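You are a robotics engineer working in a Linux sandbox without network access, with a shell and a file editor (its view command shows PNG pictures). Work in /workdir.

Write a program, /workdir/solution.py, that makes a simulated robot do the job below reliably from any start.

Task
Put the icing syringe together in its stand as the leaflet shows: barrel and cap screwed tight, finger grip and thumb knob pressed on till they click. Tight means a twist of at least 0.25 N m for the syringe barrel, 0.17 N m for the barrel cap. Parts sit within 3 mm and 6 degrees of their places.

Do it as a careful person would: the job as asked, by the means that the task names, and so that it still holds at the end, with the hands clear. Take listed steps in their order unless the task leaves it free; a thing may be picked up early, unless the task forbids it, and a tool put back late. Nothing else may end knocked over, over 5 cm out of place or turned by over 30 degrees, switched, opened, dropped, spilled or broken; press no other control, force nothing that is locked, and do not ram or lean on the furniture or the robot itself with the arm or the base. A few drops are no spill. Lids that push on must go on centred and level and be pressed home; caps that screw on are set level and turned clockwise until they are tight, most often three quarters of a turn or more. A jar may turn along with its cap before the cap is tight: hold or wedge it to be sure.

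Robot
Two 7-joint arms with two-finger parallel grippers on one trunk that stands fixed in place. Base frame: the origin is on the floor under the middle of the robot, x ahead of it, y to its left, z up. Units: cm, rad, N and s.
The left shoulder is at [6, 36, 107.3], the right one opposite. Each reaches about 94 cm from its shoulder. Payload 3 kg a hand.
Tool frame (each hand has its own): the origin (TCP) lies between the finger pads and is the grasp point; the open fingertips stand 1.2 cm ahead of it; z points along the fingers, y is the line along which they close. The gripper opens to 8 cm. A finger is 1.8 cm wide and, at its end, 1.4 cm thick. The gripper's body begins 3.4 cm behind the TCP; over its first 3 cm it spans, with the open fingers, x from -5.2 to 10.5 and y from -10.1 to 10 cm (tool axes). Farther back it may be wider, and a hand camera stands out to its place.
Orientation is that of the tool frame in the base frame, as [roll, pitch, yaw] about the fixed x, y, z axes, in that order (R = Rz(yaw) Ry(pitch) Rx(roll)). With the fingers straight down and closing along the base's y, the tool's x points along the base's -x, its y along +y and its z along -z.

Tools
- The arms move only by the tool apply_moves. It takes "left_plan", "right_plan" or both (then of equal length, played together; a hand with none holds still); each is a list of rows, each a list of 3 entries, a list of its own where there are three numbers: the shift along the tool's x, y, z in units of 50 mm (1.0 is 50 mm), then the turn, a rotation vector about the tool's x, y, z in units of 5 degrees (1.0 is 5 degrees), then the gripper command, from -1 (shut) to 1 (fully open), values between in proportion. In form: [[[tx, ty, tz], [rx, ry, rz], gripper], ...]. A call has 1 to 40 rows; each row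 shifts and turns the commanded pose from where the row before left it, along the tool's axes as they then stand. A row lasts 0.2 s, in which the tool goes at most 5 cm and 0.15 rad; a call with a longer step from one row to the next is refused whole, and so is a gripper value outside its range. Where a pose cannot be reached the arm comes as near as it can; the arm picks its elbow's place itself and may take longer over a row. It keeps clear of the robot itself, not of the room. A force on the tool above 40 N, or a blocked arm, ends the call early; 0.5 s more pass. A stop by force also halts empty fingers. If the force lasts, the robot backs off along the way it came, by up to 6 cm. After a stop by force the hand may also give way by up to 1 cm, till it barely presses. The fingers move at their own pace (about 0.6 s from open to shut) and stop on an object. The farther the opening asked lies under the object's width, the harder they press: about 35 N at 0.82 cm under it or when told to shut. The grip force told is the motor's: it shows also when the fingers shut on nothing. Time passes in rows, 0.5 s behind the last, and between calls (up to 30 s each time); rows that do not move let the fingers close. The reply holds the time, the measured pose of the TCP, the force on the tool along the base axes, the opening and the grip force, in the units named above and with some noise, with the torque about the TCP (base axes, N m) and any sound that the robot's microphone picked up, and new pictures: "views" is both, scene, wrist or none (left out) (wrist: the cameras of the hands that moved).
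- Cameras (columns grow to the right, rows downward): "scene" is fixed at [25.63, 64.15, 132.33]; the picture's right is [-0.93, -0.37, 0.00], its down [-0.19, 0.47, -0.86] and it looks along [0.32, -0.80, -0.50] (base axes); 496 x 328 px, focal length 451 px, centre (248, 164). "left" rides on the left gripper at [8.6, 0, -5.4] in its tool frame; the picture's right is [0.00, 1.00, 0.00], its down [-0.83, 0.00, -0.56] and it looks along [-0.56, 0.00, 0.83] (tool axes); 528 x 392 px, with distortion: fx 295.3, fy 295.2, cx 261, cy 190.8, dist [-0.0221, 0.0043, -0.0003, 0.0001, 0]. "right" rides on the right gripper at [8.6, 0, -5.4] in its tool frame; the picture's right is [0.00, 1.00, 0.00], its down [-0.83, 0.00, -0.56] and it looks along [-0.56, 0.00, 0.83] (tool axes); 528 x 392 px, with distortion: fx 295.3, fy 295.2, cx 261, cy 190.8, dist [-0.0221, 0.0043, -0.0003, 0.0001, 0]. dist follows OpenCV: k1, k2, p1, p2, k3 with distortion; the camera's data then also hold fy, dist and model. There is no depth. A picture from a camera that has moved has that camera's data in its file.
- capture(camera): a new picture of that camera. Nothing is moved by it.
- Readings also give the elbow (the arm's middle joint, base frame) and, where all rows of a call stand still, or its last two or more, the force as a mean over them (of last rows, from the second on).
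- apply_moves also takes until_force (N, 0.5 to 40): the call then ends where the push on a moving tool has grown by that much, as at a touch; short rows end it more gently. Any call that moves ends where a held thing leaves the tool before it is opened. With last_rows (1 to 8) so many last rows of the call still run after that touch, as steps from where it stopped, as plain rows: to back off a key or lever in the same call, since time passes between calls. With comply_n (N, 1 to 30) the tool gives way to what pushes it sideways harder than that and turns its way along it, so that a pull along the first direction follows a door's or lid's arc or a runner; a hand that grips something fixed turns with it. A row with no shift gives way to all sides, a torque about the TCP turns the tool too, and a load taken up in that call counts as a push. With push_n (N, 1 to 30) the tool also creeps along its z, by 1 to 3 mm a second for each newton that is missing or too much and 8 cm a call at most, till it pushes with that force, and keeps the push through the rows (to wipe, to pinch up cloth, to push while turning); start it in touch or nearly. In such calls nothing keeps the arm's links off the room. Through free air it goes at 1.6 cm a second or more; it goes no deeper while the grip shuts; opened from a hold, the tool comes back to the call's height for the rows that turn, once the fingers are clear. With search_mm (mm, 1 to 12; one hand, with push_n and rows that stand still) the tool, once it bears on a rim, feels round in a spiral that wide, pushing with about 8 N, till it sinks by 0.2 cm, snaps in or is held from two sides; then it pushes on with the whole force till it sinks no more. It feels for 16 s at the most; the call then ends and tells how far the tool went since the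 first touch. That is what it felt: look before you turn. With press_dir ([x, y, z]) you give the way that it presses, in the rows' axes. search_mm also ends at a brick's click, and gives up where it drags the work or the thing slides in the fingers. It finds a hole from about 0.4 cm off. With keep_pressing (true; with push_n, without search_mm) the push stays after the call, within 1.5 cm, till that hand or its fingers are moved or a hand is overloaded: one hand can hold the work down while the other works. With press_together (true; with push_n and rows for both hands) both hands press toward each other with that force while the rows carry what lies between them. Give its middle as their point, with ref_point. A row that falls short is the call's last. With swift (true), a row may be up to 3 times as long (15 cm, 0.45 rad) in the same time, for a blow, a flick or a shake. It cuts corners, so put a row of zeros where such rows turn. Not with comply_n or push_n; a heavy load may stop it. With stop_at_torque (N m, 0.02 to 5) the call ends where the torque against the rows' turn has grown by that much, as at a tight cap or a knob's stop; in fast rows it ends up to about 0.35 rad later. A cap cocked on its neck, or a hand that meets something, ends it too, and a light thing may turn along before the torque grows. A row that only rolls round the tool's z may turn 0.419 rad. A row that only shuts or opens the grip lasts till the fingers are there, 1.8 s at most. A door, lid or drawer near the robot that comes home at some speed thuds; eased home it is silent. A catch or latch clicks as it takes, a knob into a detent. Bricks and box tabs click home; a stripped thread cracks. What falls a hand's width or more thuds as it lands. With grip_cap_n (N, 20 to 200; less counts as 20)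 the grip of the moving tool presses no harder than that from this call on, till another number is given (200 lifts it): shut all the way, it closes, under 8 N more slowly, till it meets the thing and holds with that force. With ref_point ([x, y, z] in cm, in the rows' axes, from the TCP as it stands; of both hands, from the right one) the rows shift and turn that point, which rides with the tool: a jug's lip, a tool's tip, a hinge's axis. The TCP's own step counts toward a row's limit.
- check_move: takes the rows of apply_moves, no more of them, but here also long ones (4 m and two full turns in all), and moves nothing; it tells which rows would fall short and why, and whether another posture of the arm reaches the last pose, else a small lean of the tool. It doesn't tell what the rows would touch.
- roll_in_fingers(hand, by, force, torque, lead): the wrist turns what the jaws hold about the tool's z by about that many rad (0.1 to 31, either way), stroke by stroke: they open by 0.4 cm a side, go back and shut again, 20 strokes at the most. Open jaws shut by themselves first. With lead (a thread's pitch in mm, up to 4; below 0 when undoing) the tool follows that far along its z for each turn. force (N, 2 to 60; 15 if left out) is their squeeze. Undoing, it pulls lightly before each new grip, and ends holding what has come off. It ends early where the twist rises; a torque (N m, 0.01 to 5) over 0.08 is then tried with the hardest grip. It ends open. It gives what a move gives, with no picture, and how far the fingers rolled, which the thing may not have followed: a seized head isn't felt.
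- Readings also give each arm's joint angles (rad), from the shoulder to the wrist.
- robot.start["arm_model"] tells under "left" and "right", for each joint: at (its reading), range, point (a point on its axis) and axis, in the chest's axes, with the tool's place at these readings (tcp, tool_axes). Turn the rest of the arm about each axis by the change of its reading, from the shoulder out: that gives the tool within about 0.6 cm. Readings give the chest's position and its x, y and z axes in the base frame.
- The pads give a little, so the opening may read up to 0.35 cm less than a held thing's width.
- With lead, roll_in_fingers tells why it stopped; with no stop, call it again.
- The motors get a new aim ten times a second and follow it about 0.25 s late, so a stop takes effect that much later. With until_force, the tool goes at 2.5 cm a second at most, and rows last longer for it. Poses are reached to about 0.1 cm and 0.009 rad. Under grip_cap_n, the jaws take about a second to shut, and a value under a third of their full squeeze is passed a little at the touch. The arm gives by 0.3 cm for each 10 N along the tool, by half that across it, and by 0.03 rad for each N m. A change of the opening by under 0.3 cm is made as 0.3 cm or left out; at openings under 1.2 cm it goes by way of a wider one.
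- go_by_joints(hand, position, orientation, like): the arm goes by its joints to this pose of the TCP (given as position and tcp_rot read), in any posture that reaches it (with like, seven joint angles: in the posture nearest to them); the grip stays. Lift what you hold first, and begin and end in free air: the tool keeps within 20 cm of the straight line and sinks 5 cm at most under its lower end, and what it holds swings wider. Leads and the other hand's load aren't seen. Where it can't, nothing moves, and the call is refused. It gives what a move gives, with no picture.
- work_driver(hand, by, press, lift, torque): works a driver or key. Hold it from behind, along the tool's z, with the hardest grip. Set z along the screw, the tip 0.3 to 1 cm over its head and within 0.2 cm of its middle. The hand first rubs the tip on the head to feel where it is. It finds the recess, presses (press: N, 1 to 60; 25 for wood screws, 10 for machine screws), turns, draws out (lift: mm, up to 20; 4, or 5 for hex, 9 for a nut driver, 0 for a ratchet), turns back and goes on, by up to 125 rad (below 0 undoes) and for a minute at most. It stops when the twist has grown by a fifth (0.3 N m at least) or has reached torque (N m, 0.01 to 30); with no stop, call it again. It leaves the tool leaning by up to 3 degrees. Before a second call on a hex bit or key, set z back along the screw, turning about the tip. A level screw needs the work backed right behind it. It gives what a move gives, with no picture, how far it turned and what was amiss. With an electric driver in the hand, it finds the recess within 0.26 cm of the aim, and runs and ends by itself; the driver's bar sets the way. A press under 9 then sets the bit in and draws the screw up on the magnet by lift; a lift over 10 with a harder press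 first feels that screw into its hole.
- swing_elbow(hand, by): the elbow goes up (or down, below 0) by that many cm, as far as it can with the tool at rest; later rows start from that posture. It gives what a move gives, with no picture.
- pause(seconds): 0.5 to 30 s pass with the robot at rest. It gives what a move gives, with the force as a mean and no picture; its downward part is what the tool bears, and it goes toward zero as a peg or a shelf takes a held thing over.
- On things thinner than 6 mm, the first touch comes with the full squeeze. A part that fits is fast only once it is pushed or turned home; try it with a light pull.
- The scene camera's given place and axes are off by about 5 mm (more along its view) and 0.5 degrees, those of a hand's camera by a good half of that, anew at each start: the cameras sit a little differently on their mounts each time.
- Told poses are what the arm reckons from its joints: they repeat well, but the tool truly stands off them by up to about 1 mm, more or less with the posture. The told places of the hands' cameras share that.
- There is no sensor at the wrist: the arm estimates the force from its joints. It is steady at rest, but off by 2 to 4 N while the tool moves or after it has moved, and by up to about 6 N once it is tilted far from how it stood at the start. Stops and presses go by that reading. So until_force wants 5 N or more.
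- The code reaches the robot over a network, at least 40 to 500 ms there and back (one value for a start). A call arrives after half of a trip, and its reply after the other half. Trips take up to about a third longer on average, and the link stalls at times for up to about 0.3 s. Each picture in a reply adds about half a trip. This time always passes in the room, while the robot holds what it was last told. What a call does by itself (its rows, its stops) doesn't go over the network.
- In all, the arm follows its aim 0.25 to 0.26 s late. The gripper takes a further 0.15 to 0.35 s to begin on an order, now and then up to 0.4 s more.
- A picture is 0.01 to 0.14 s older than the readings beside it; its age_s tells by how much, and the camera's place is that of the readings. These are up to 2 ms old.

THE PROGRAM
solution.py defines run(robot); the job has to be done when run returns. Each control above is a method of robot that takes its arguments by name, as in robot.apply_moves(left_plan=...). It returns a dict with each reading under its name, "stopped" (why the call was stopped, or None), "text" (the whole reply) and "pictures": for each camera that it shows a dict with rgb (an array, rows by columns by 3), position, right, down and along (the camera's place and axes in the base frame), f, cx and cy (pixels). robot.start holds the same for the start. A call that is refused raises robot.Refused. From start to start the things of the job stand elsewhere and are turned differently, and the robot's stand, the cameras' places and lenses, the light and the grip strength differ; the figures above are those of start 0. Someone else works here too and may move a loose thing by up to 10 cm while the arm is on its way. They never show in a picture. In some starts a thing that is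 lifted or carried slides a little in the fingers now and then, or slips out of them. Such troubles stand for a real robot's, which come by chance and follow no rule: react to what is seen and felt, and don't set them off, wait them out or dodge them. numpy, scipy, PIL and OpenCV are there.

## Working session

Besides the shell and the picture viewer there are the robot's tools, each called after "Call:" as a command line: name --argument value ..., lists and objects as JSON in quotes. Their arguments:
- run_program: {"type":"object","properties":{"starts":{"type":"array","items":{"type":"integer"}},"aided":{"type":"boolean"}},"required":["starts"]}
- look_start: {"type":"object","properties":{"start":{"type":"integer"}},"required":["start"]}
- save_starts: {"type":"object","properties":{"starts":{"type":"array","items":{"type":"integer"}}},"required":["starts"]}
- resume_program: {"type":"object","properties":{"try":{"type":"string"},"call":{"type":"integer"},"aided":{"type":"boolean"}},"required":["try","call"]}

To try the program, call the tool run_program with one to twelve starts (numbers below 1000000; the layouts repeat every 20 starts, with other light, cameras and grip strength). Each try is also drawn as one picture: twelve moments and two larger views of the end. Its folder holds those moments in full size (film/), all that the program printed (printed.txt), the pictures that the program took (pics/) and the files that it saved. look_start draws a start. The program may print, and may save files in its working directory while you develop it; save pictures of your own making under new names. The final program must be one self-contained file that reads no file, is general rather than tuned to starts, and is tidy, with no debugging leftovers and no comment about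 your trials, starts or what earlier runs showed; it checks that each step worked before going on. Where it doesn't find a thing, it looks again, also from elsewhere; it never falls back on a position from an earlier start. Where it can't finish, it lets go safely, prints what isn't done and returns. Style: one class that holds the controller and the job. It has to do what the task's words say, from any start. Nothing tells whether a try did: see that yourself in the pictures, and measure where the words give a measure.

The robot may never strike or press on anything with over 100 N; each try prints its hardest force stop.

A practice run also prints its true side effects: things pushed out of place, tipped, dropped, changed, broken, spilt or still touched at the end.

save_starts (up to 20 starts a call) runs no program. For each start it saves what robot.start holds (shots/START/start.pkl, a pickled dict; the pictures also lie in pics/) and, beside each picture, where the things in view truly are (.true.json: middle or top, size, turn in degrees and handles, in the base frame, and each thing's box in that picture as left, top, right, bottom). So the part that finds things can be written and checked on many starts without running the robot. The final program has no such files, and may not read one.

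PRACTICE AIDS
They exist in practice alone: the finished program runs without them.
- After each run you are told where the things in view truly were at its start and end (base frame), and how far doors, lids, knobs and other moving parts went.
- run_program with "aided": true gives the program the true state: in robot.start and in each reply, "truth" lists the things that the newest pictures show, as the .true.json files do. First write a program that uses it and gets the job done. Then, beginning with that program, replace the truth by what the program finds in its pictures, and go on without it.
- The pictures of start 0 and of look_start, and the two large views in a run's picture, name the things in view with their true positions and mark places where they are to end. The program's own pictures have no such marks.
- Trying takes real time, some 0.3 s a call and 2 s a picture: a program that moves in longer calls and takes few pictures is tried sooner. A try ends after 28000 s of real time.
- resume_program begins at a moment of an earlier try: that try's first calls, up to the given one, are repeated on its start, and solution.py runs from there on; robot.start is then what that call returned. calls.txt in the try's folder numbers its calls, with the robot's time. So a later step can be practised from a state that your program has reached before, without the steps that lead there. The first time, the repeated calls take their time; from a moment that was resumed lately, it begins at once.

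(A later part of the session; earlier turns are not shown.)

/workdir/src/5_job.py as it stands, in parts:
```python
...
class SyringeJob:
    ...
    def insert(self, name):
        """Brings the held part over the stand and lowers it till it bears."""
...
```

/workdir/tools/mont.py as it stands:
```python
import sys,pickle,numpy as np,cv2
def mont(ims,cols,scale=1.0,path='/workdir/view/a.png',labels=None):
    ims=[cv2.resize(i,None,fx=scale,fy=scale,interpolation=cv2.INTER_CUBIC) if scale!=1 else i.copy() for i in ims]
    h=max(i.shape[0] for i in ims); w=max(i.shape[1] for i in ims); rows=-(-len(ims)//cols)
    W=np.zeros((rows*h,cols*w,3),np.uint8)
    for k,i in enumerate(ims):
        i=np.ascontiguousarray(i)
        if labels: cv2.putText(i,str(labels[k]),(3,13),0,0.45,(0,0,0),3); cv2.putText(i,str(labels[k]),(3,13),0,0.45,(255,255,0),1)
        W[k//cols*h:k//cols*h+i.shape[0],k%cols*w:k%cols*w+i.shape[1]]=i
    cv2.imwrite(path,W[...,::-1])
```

```bash
cd /workdir; sed -n 1500,1785p solution.py; sed -n 805,837p solution.py
```

```text
    # ------------------------------------------------------------ putting parts in

    def stack_shape(self):
        """The stand with the parts that are in it."""
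        parts = [apply(place, solid) for name, place in self.seated.items() for solid in SOLIDS[name]]
        return shape(SOLIDS['stand'] + parts)

    def note_seated(self, name, spin):
        self.things.pop(name, None)
        self.seated[name] = frame(PARTS[name].seat * Z, turn(Z, spin))
        self.things['stand'].shape = self.stack_shape()

    def unseat(self, name):
        del self.seated[name]
        self.things['stand'].shape = self.stack_shape()

    def rod_tip(self, views):
        """Where the plunger's tip is; its rod may lean a little."""
        rod = make_thing('rod', self.seat_pose('knob', 0) @ frame(0.95 * Z), (0.2, 0.2, 0.1, 1, 1, 1))
        fit([rod], views, (), (6, 4, 2.5, 1.5, 1))
        return rod.pose[:2, 3]

    def insert(self, name):
        """Brings the held part over the stand and lowers it till it bears."""
        spec, load = PARTS[name], self.load
        for _ in range(4):
            if 'stand' not in self.things:
                self.find('stand')
            if not self.load:
                raise RuntimeError('the stand was moved')
            spin, cost = self.seat_spin(name, self.hand, load.hold, load.width)
            if cost == np.inf:
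                self.set_down()
                raise RuntimeError(f'this hand cannot put the {name} in')
            over = raised(self.seat_pose(name, spin), spec.mouth - spec.seat + (4.2 if name == 'nozzle' else 2.5))
            views = self.look_twice(over @ np.linalg.inv(load.hold), over[:3, 3])
            self.check_hold(views)
            if self.track('stand', views):
                break
        else:
            raise RuntimeError('the stand is not where it seemed to be')
        seat = self.seat_pose(name, spin)
        if name in ('cap', 'knob'):
            seat[:2, 3] = self.rod_tip(views)
        goal = seat @ np.linalg.inv(load.hold)
        self.settle(raised(goal, spec.mouth - spec.seat + 0.6))
        load.tried += 1
        self.descend(raised(goal, -0.4 - spec.touch / 15), spec.touch)
        if not self.now['stopped']:
            raise RuntimeError(f'the stand is not under the {name}')
        if self.height_over_seat() > spec.short:
            self.push(self.rolls(0, 4), 10, search_mm=3)
            self.descend(raised(self.tool(), -self.height_over_seat() - 0.5), spec.touch)
        if self.height_over_seat() > spec.short:
            raise RuntimeError(f'the {name} did not go in')
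        if name in SNAPPED:
            self.press_home(name)
        self.note_seated(name, spin)
        if name == 'ring' and not self.failures:
            self.offset_stand()

    def offset_stand(self):
        """Tightening will drag the stand clockwise, so the ring first turns it a little the other way."""
        stand = self.things['stand']
        self.send(self.rows(spun(self.tool(), stand.pose[:3, 3], [4, 8, 12])))
        stand.pose = spun(stand.pose, stand.pose[:3, 3], 10)

    def height_over_seat(self):
        return (self.tool() @ self.load.hold)[2, 3] - TABLE - PARTS[self.load.name].seat

    def press_home(self, name):
        """Presses on till the part clicks."""
        for force in (28, 34):
            self.descend(raised(self.tool(), -0.6 - force / 15), force)
            if 'snap' in self.now['text']:
                return self.fastened.add(name)

    def press_with_tips(self, name):
        """Presses a part that sits too high with the fingertips, one on each side of the stand's axis."""
        self.openings[self.hand] = 2.3 if name == 'seal' else 1.3
        self.look_at_stand()
        seat = self.seat_pose(name, heading(self.seated[name][:3, 0]))
        top = {'seal': 1.9, 'grip': 1.15}.get(name, SHAPES[name].skin[:, 2].max())
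        yaws = heading(seat[:3, 0]) + np.arange(0, 360, LOOKS[name][1] or 30)
        poses = pointing_down(apply(seat, (top + 3.2) * Z), yaws)
        pose = self.cheapest(poses, self.rate(self.hand, poses, self.cloud(), self.maps(['stand'])))
        self.travel(raised(pose, 5))
        self.settle(pose)
        self.descend(raised(pose, -2.3), 8)
        self.press_home(name)
        self.rise(7)

    def mount(self, name):
        """Fetches a part and puts it in its place. It is set down for a new grasp where the first does not serve, or
        where it twice did not go in."""
        for _ in range(5):
            if name not in self.things and not self.load:
                self.find(name)
            if name in self.things and self.is_home(self.things[name], PARTS[name].short + 0.2):
                return self.note_seated(name, heading(self.things[name].pose[:3, 0] @ self.seat_pose(name, 0)[:3, :3]))
            if not self.load:
                self.pick(name)
            if self.load.rest is None and self.load.tried < 2:
                return self.insert(name)
            self.set_down()
        raise RuntimeError(f'the {name} could not be brought upright')

    # ------------------------------------------------------------ screwing

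    def steady_twist(self):
        self.now = self.robot.pause(seconds=0.5)
        return self.reading('wrist_torque')[2]

    def twist(self, rows, width, push):
        """Turns what the fingers hold while pressing the stand onto the table, and lets go.
        Returns the twist that it bore, against the reading with open fingers."""
        self.push(self.rolls(0, 5), push)
        self.push(rows(), push)
        if self.now['stopped']:
            raise RuntimeError('the turn was stopped')
        loaded = self.steady_twist()
        self.set_opening(width + FINGER_GAP)
        return loaded - self.steady_twist()

    def stroke(self, name, axis, degrees, push):
        """One clockwise stroke of the wrist on a part that stands on its thread; returns the twist at its end."""
        spec, arm = PARTS[name], self.arms[self.hand]
        height, behind, width = spec.holds[0]
        if not self.load:
            ahead, back = wrist_room(arm, self.reading('joint angles')) - 25
            if ahead < degrees:
                back = min(back, max(degrees, 120) - ahead)
                self.send(self.rows(raised(self.tool(), 1)[None]) + self.rolls(-back, int(back / 22) + 1))
            lift = spec.seat + height + behind + PITCH * max(0, THREAD - self.turned[name]) / 360
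            self.settle(pointing_down((*axis, TABLE + lift), heading(-self.tool()[:3, 0])))
            self.close_on(width, spec.squeeze)
        if name == 'barrel' and not self.turned[name]:  # it has to press the seal in before its thread takes
            self.push(self.rolls(0, 12), 27)
        degrees = min(degrees, wrist_room(arm, self.reading('joint angles'))[0] - 25)
        twist = self.twist(lambda: self.rolls(degrees, int(degrees / (15 if degrees > 45 else 5)) + 1), width, push)
        self.turned[name] += degrees
        if twist < 0.12:  # a part that turns freely draws the fingers to its axis; one that they slip on does not
            axis[:] = self.tool()[:2, 3]
        return twist

    def reach_over(self, name):
        """Brings the open fingers down round a part that stands on its thread."""
        spec = PARTS[name]
        height, behind, width = spec.holds[0]
        self.openings[self.hand] = width + FINGER_GAP
        self.look_at_stand()
        goal = pointing_down(apply(self.seat_pose(name, 0), (height + behind + 0.8) * Z), heading(-self.tool()[:3, 0]))
        self.settle(raised(goal, 3.5))
        self.descend(goal, 7)
        if self.now['stopped']:
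            raise RuntimeError(f'the fingers met something on their way to the {name}')

    def screw_barrel(self):
        if not self.load:
            self.reach_over('barrel')
        axis, firm = self.tool()[:2, 3], 0
        while firm < 2:
            if self.turned['barrel'] > 1.6 * THREAD:
                self.unseat('barrel')
                raise RuntimeError('the barrel does not get tight')
            left = THREAD - 15 - self.turned['barrel']
            degrees, push = (min(left, 270), 14) if left > 20 and not firm else (13 if firm else 22, 18)
            firm += self.stroke('barrel', axis, degrees, push) > (0.27 if firm else 0.32)
        self.rise(8)

    def screw_cap(self):
        """The boss slips in the fingers before the cap is tight, so the last bit is done by the rim."""
        if self.turned['cap'] < THREAD + 30:
            if not self.load:
                self.reach_over('cap')
            axis = self.tool()[:2, 3]
            while self.turned['cap'] < THREAD + 30:
                self.stroke('cap', axis, max(40, min(THREAD + 40 - self.turned['cap'], 270)), 7)
            self.rise(7)
        if not self.tighten_cap():
            self.turned['cap'] = THREAD - 360
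            raise RuntimeError('the cap does not get tight')

    def tighten_cap(self):
        """Short strokes on the cap's rim, with the hand aslant to clear the rod.
        The cap is tight when it bears the twist twice, or when it drags the pressed stand round with it."""
        height, _, width = PARTS['cap'].holds[1]
        self.openings[self.hand] = width + FINGER_GAP
        self.look_at_stand()
        before, middle = self.things['stand'].pose, apply(self.seat_pose('cap', 0), height * Z)
        yaws, tilts = np.array(list(product(range(0, 360, 15), (-60, -70, 60, 70)))).T
        poses, cloud, maps = pointing_down(middle, yaws, tilts) @ frame(-0.3 * Z), self.cloud(), self.maps(['stand'])
        cost = sum(self.rate(self.hand, spun(poses, middle, spin), cloud, maps) for spin in (18, -12))
        cost[brushes(poses, width + FINGER_GAP, self.things['stand'])] = np.inf
        start, firm = self.cheapest(poses, cost), []
        self.travel(raised(start, 8))
        self.settle(raised(start, 2))
        self.descend(start, 7)
        while sum(firm) < 2 and len(firm) < 6:
            self.settle(spun(start, middle, 8 * (firm.count(False) % 3)))  # where they slip, the fingers try elsewhere
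            self.close_on(width, 32)
            twist = self.twist(lambda: self.rows(spun(self.tool(), middle, [-3, -6, -9])), width, 11)
            firm.append(twist > 0.24)
        self.rise(8)
        if sum(firm) == 2:
            return True
        self.look_at_stand()
        return difference(self.things['stand'], before)[1] > 3

    # ------------------------------------------------------------ checking

    def is_home(self, thing, above):
        """Whether a measured part stands on the stand's axis, upright, and no higher than this over its seat."""
        if 'stand' not in self.things:
            return False
        seat = aligned(self.seat_pose(thing.name, 0), thing.pose, 60 if thing.name == 'ring' else 0)
        shift, swing = difference(thing, raised(seat, self.things['stand'].pose[2, 3] - TABLE))
        if thing.name == 'seal':  # it may hang askew on the nozzle, so its highest point counts
            return np.linalg.norm(shift[:2]) < 0.6 and shift[2] + swing / 30 < above and swing < 40
        return np.linalg.norm(shift[:2]) < 0.35 and shift[2] < above and swing < 7

    def confirm(self, name):
        """Looks whether the newest part is home. If it is not even in, it counts as loose again, where it is seen."""
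        views, spec = self.look_at_stand(), PARTS[name]
        place = self.seated[name]
        self.unseat(name)
        thing = make_thing(name, self.things['stand'].pose @ place, TUMBLED)
        fit([thing], views, self.others(name), (3, 2, 1.5, 1, 0.8))
        if thing.match < 1.15 * SURE and name not in self.fastened:
            rival = self.search_seat(name, views)
            thing = rival if rival.match > thing.match + 0.08 and rival.score > FAIR else thing
        if name in self.fastened or thing.match > 0.8 * FAIR and self.is_home(thing, spec.short + 0.2):
            self.note_seated(name, heading(place[:3, 0]))
            return self.is_home(thing, spec.play)
        if thing.match > FAIR:
            self.things[name] = thing
        raise RuntimeError(f'the {name} is not in its place')

    # ------------------------------------------------------------ the whole

    def assemble(self, name):
        if name not in self.seated:
            self.mount(name)
            if name in self.turned:
                self.turned[name] = 0
        if name in self.turned and name not in self.fastened:
            self.screw_barrel() if name == 'barrel' else self.screw_cap()
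            self.fastened.add(name)
        if self.load:
            self.set_opening(self.load.width + FINGER_GAP)
            self.rise(7)
        if not self.confirm(name) and name not in self.fastened:
            self.press_with_tips(name)
            if not self.confirm(name) and name not in self.fastened:
                raise RuntimeError(f'the {name} sits too high')

    def draw_back(self):
        """Gets the hand clear after a failure; a part that is already in the stand is let go."""
        if self.load.name in self.seated if self.load else self.reading('gripper_force') > 4:
            self.set_opening(self.reading('opening') + FINGER_GAP)
        lift = np.clip(108 - self.tool()[2, 3], 0, 2 if self.load else 7)
        self.send(self.rows(self.line(self.tool(), raised(self.tool(), lift), 1)))

    def attempt(self, step, *arguments):
        """Does a step; after a failure it draws back and tries again, a little differently.
        A try in which no move could be found is followed by one from another posture."""
        troubles, begun = [], None
        for self.failures in range(TRIES):
            try:
                if self.failures:
                    self.unwind() if self.now is begun else self.draw_back()
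                begun = self.now
                return step(*arguments)
            except (RuntimeError, ValueError, self.robot.Refused) as error:
                troubles.append(str(error))
            if troubles.count(troubles[-1]) == REPEATS:
                break
        raise RuntimeError(troubles[-1])

    def withdraw(self):
        self.draw_back()
        if self.load:
            self.set_down()
        self.park()


# ---------------------------------------------------------------- the job

def part(seat, mouth, holds, squeeze, tilts, slant=0, touch=6, short=0.35, play=0.28, shut=0):
    """seat, mouth: heights of its bottom over the table when it is home, and when it can first meet the rest.
    holds: (height of the gripped spot, how far the TCP stays behind it, width); the first is the one to put it in with,
    at up to slant degrees off its axis. The fingers close with the force squeeze, to the opening shut at the least.
    tilts: how it may be set down for a new grasp, the best first; from those under 60 it falls upright.
    It goes down till the force touch, and may then be short of its seat by short; when its step is done, by play."""
    return Record(seat=seat, mouth=mouth, holds=holds, squeeze=squeeze, tilts=tilts, slant=slant, touch=touch,
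                  short=short, play=play, shut=shut)


SQUAT, TALL = (0, 15, 30, 45, 55, 90, 103), (0, 8, 15, 90)
CORNERS = 5.77  # the ring's width across its corners
PARTS = {  # in the leaflet's order; the seal may stay high, for the barrel drives it home
    'ring': part(5.6, 6.5, [(1.65, 0.75, 5.0), (1.05, 0.6, 5.0), (1.05, 0.3, CORNERS)], 30, SQUAT, slant=30, touch=8),
    'nozzle': part(3.0, 6.0, [(5.2, 0.75, 2.08), (4.6, 0.5, 2.08)], 25, (64, 80), slant=75, short=1.4),
    'seal': part(6.3, 8.7, [(0.33, 1.0, 3.95)], 20, SQUAT, touch=19, short=2.7, play=1.55, shut=3.6),
    'barrel': part(6.87, 8.7, [(8.5, 0.5, 3.94), (7.0, 0.4, 3.94)], 32, TALL, short=1.75),
    'plunger': part(8.7, 16.9, [(11.4, 0.3, 1.0), (7.0, 0.7, 1.0), (4.5, 0.5, 1.0)], 25, TALL, short=1.0),
    'cap': part(15.7, 22.2, [(2.45, 0.85, 2.0), (0.8, 0.6, 5.0)], 200, SQUAT, short=1.1),
    'grip': part(17.3, 22.2, [(0.85, 0.85, 3.0)], 200, SQUAT, short=0.7),
    'knob': part(21.2, 22.2, [(1.0, 0.5, 2.8)], 200, SQUAT, short=0.6),
}
SNAPPED = ('grip', 'knob')
THREAD, PITCH = 900, 0.3  # degrees from where a thread takes to where it is home; its rise in one turn
FINGER_GAP = 1.2  # how much wider than a part the fingers open
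TRIES, REPEATS = 28, 8  # a step is given up after so many failures, or so many of one kind
MOVED = 14  # a thing that is gone from its place is first looked for within this distance
SURE, FAIR = 0.48, 0.33  # shares of a model's edges that a picture bears out
```

```bash
cd /workdir; ls runs/047_start256/pics | grep png | tr '\n' ' '; echo; cat runs/047_start256/pics/$(ls runs/047_start256/pics | grep json | tail -1); echo; tail -30 runs/047_start256/calls.txt; ls runs/047_start256/film
```

```text
000_left.png 000_right.png 000_scene.png 006_left.png 009_left.png 012_left.png 016_left.png 022_right.png 026_right.png 029_right.png 032_right.png 036_right.png 040_right.png 043_right.png 049_left.png 053_left.png 056_left.png 060_left.png 064_left.png 072_left.png 076_left.png 088_left.png 091_left.png 094_left.png 098_left.png 106_left.png 109_left.png 117_left.png 120_left.png 124_left.png 127_left.png 135_left.png 138_left.png 147_left.png 150_left.png 154_left.png 157_left.png 165_left.png 175_right.png 178_right.png 186_right.png 189_right.png 260_right.png 263_right.png 266_right.png 270_right.png 277_right.png 280_right.png 288_right.png 291_right.png 296_left.png 299_left.png 308_left.png 311_left.png 314_left.png 317_left.png 325_left.png 328_left.png 368_left.png 371_left.png 395_left.png 398_left.png 401_left.png 404_left.png 413_left.png 416_left.png 428_left.png 431_left.png 434_left.png 437_left.png 444_left.png 447_left.png 456_left.png 459_left.png 
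{"position": [54.97, 21.39, 108.45], "right": [0.9999, -0.0138, 0.0032], "down": [-0.0132, -0.8267, 0.5626], "along": [-0.0051, -0.5626, -0.8268], "f": 295.3, "cx": 261.0, "cy": 190.8, "fy": 295.2, "dist": [-0.0221, 0.0043, -0.0003, 0.0001, 0], "model": "radial", "age_s": 0.046}
392 616.3 s check_move
393 618.5 s apply_moves
394 618.6 s capture
395 618.8 s check_move
396 621.6 s apply_moves
397 621.7 s capture
398 623.2 s apply_moves
399 625.2 s apply_moves
400 626.4 s apply_moves
401 627.6 s apply_moves
402 627.8 s check_move
403 630.6 s apply_moves
404 630.7 s capture
405 630.9 s check_move
406 633.7 s apply_moves
407 633.8 s capture
408 635.3 s apply_moves
409 637.1 s apply_moves
410 640.2 s apply_moves
411 641.3 s apply_moves
412 642.7 s apply_moves
413 642.9 s check_move
414 645.7 s apply_moves
415 645.8 s capture
416 646.0 s check_move
417 648.8 s apply_moves
418 648.9 s capture
419 651.0 s apply_moves
420 651.1 s check_move
421 654.9 s apply_moves
00_0s.png
01_24s.png
02_68s.png
03_103s.png
04_149s.png
05_189s.png
06_243s.png
07_302s.png
08_375s.png
09_441s.png
10_545s.png
11_655s.png
```

```bash
cd /workdir; cat > /tmp/endm.py <<'E'
import sys,glob,cv2,numpy as np
sys.path.insert(0,'tools')
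from mont import mont
ims=[];lab=[]
for s in (256,257,258,259,260,261,262,263,264,265,268,269):
    f=sorted(glob.glob(f'runs/047_start{s}/film/*.png'))[-1]
    ims.append(cv2.imread(f)[...,::-1]); lab.append(f'{s} {f.split("/")[-1]}')
print(ims[0].shape)
mont(ims,3,1.0,'/workdir/view/end_scene.png',lab)
ims=[];lab=[]
for s in (256,257,258,259,260,261,262,263,264,265,268,269):
    f=sorted(glob.glob(f'runs/047_start{s}/pics/*.png'))[-1]
    ims.append(cv2.imread(f)[...,::-1]); lab.append(f'{s} {f.split("/")[-1]}')
mont(ims,3,1.0,'/workdir/view/end_hand.png',lab)
E
python3 /tmp/endm.py
```

```text
(400, 640, 3)
```

View /workdir/view/end_hand.png

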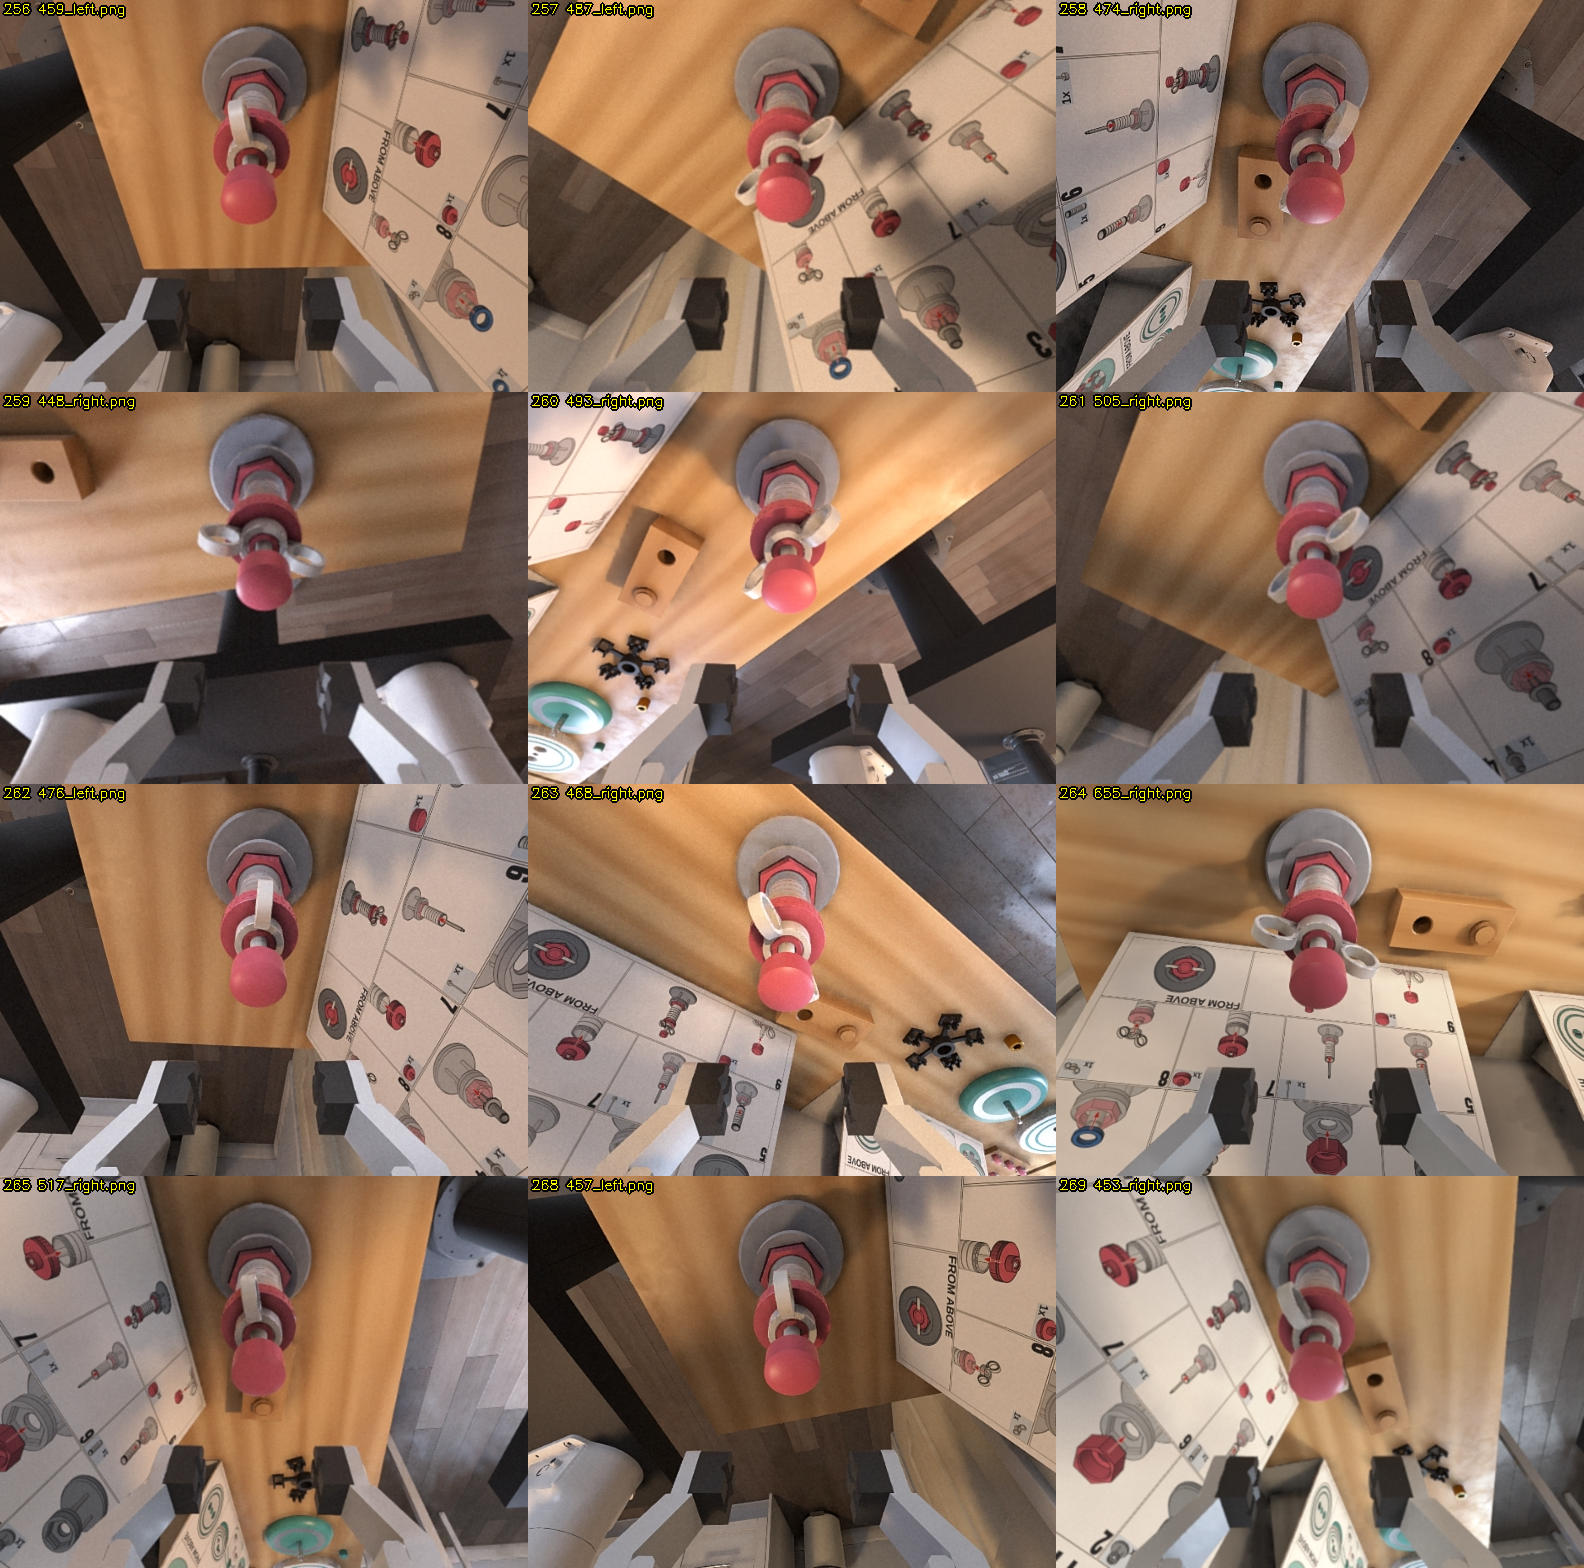

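```bash
cd /workdir; cat > /tmp/noz.py <<'E'
import sys,glob,cv2,numpy as np,re,os
sys.path.insert(0,'tools')
from mont import mont
ims=[];lab=[]
for s in (256,257,262,264,269):
    fs=sorted(glob.glob(f'runs/047_start{s}/pics/*.png'))
    n=[int(os.path.basename(f)[:3]) for f in fs]
    gaps=np.diff(n); k=int(np.argmax(gaps>45))   # the barrel's screwing: no pictures
    print(s,n[k],n[k+1])
    for j in range(k-8,k+1):
        ims.append(cv2.imread(fs[j])[...,::-1][0:330,130:400]); lab.append(f'{s} {os.path.basename(fs[j])[:-4]}')
mont(ims,9,0.8,'/workdir/view/noz.png',lab)
E
python3 /tmp/noz.py
```

```text
256 189 260
257 199 283
262 190 266
264 315 382
269 195 264
```

View /workdir/view/noz.png

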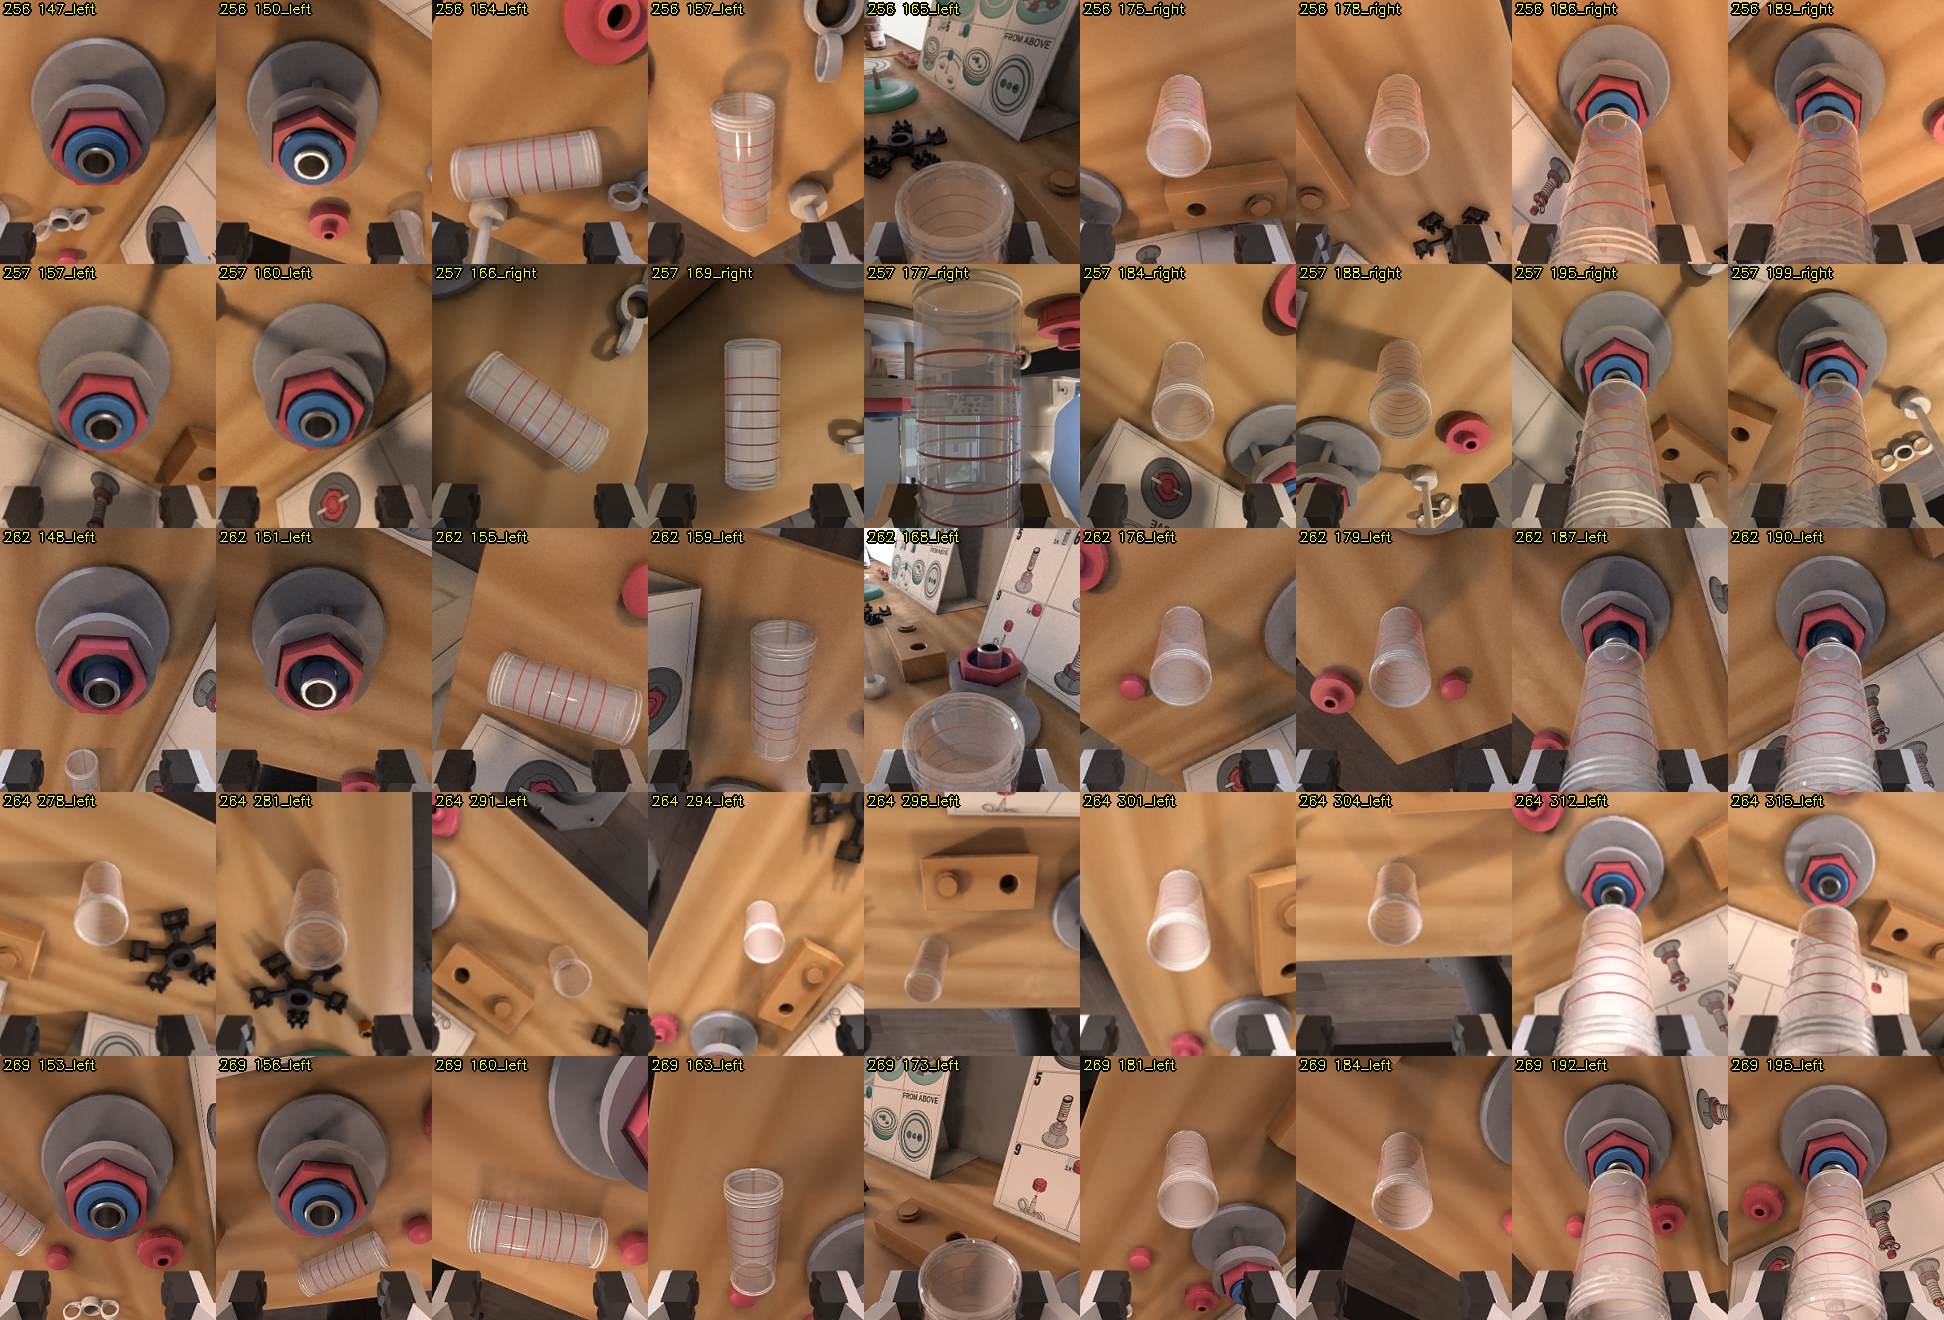

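```bash
cd /workdir; cat > /tmp/seq.py <<'E'
import sys,glob,cv2,numpy as np,re,os
sys.path.insert(0,'tools')
from mont import mont
s=sys.argv[1]; a=int(sys.argv[2]); b=int(sys.argv[3]); out=sys.argv[4]
fs=[f for f in sorted(glob.glob(f'runs/047_start{s}/pics/*.png')) if a<=int(os.path.basename(f)[:3])<=b]
mont([cv2.imread(f)[...,::-1] for f in fs],10,0.38,out,[os.path.basename(f)[:-4] for f in fs]); print(len(fs))
E
python3 /tmp/seq.py 264 40 700 view/s264.png; python3 /tmp/seq.py 265 40 700 view/s265.png
```

```text
108
72
```

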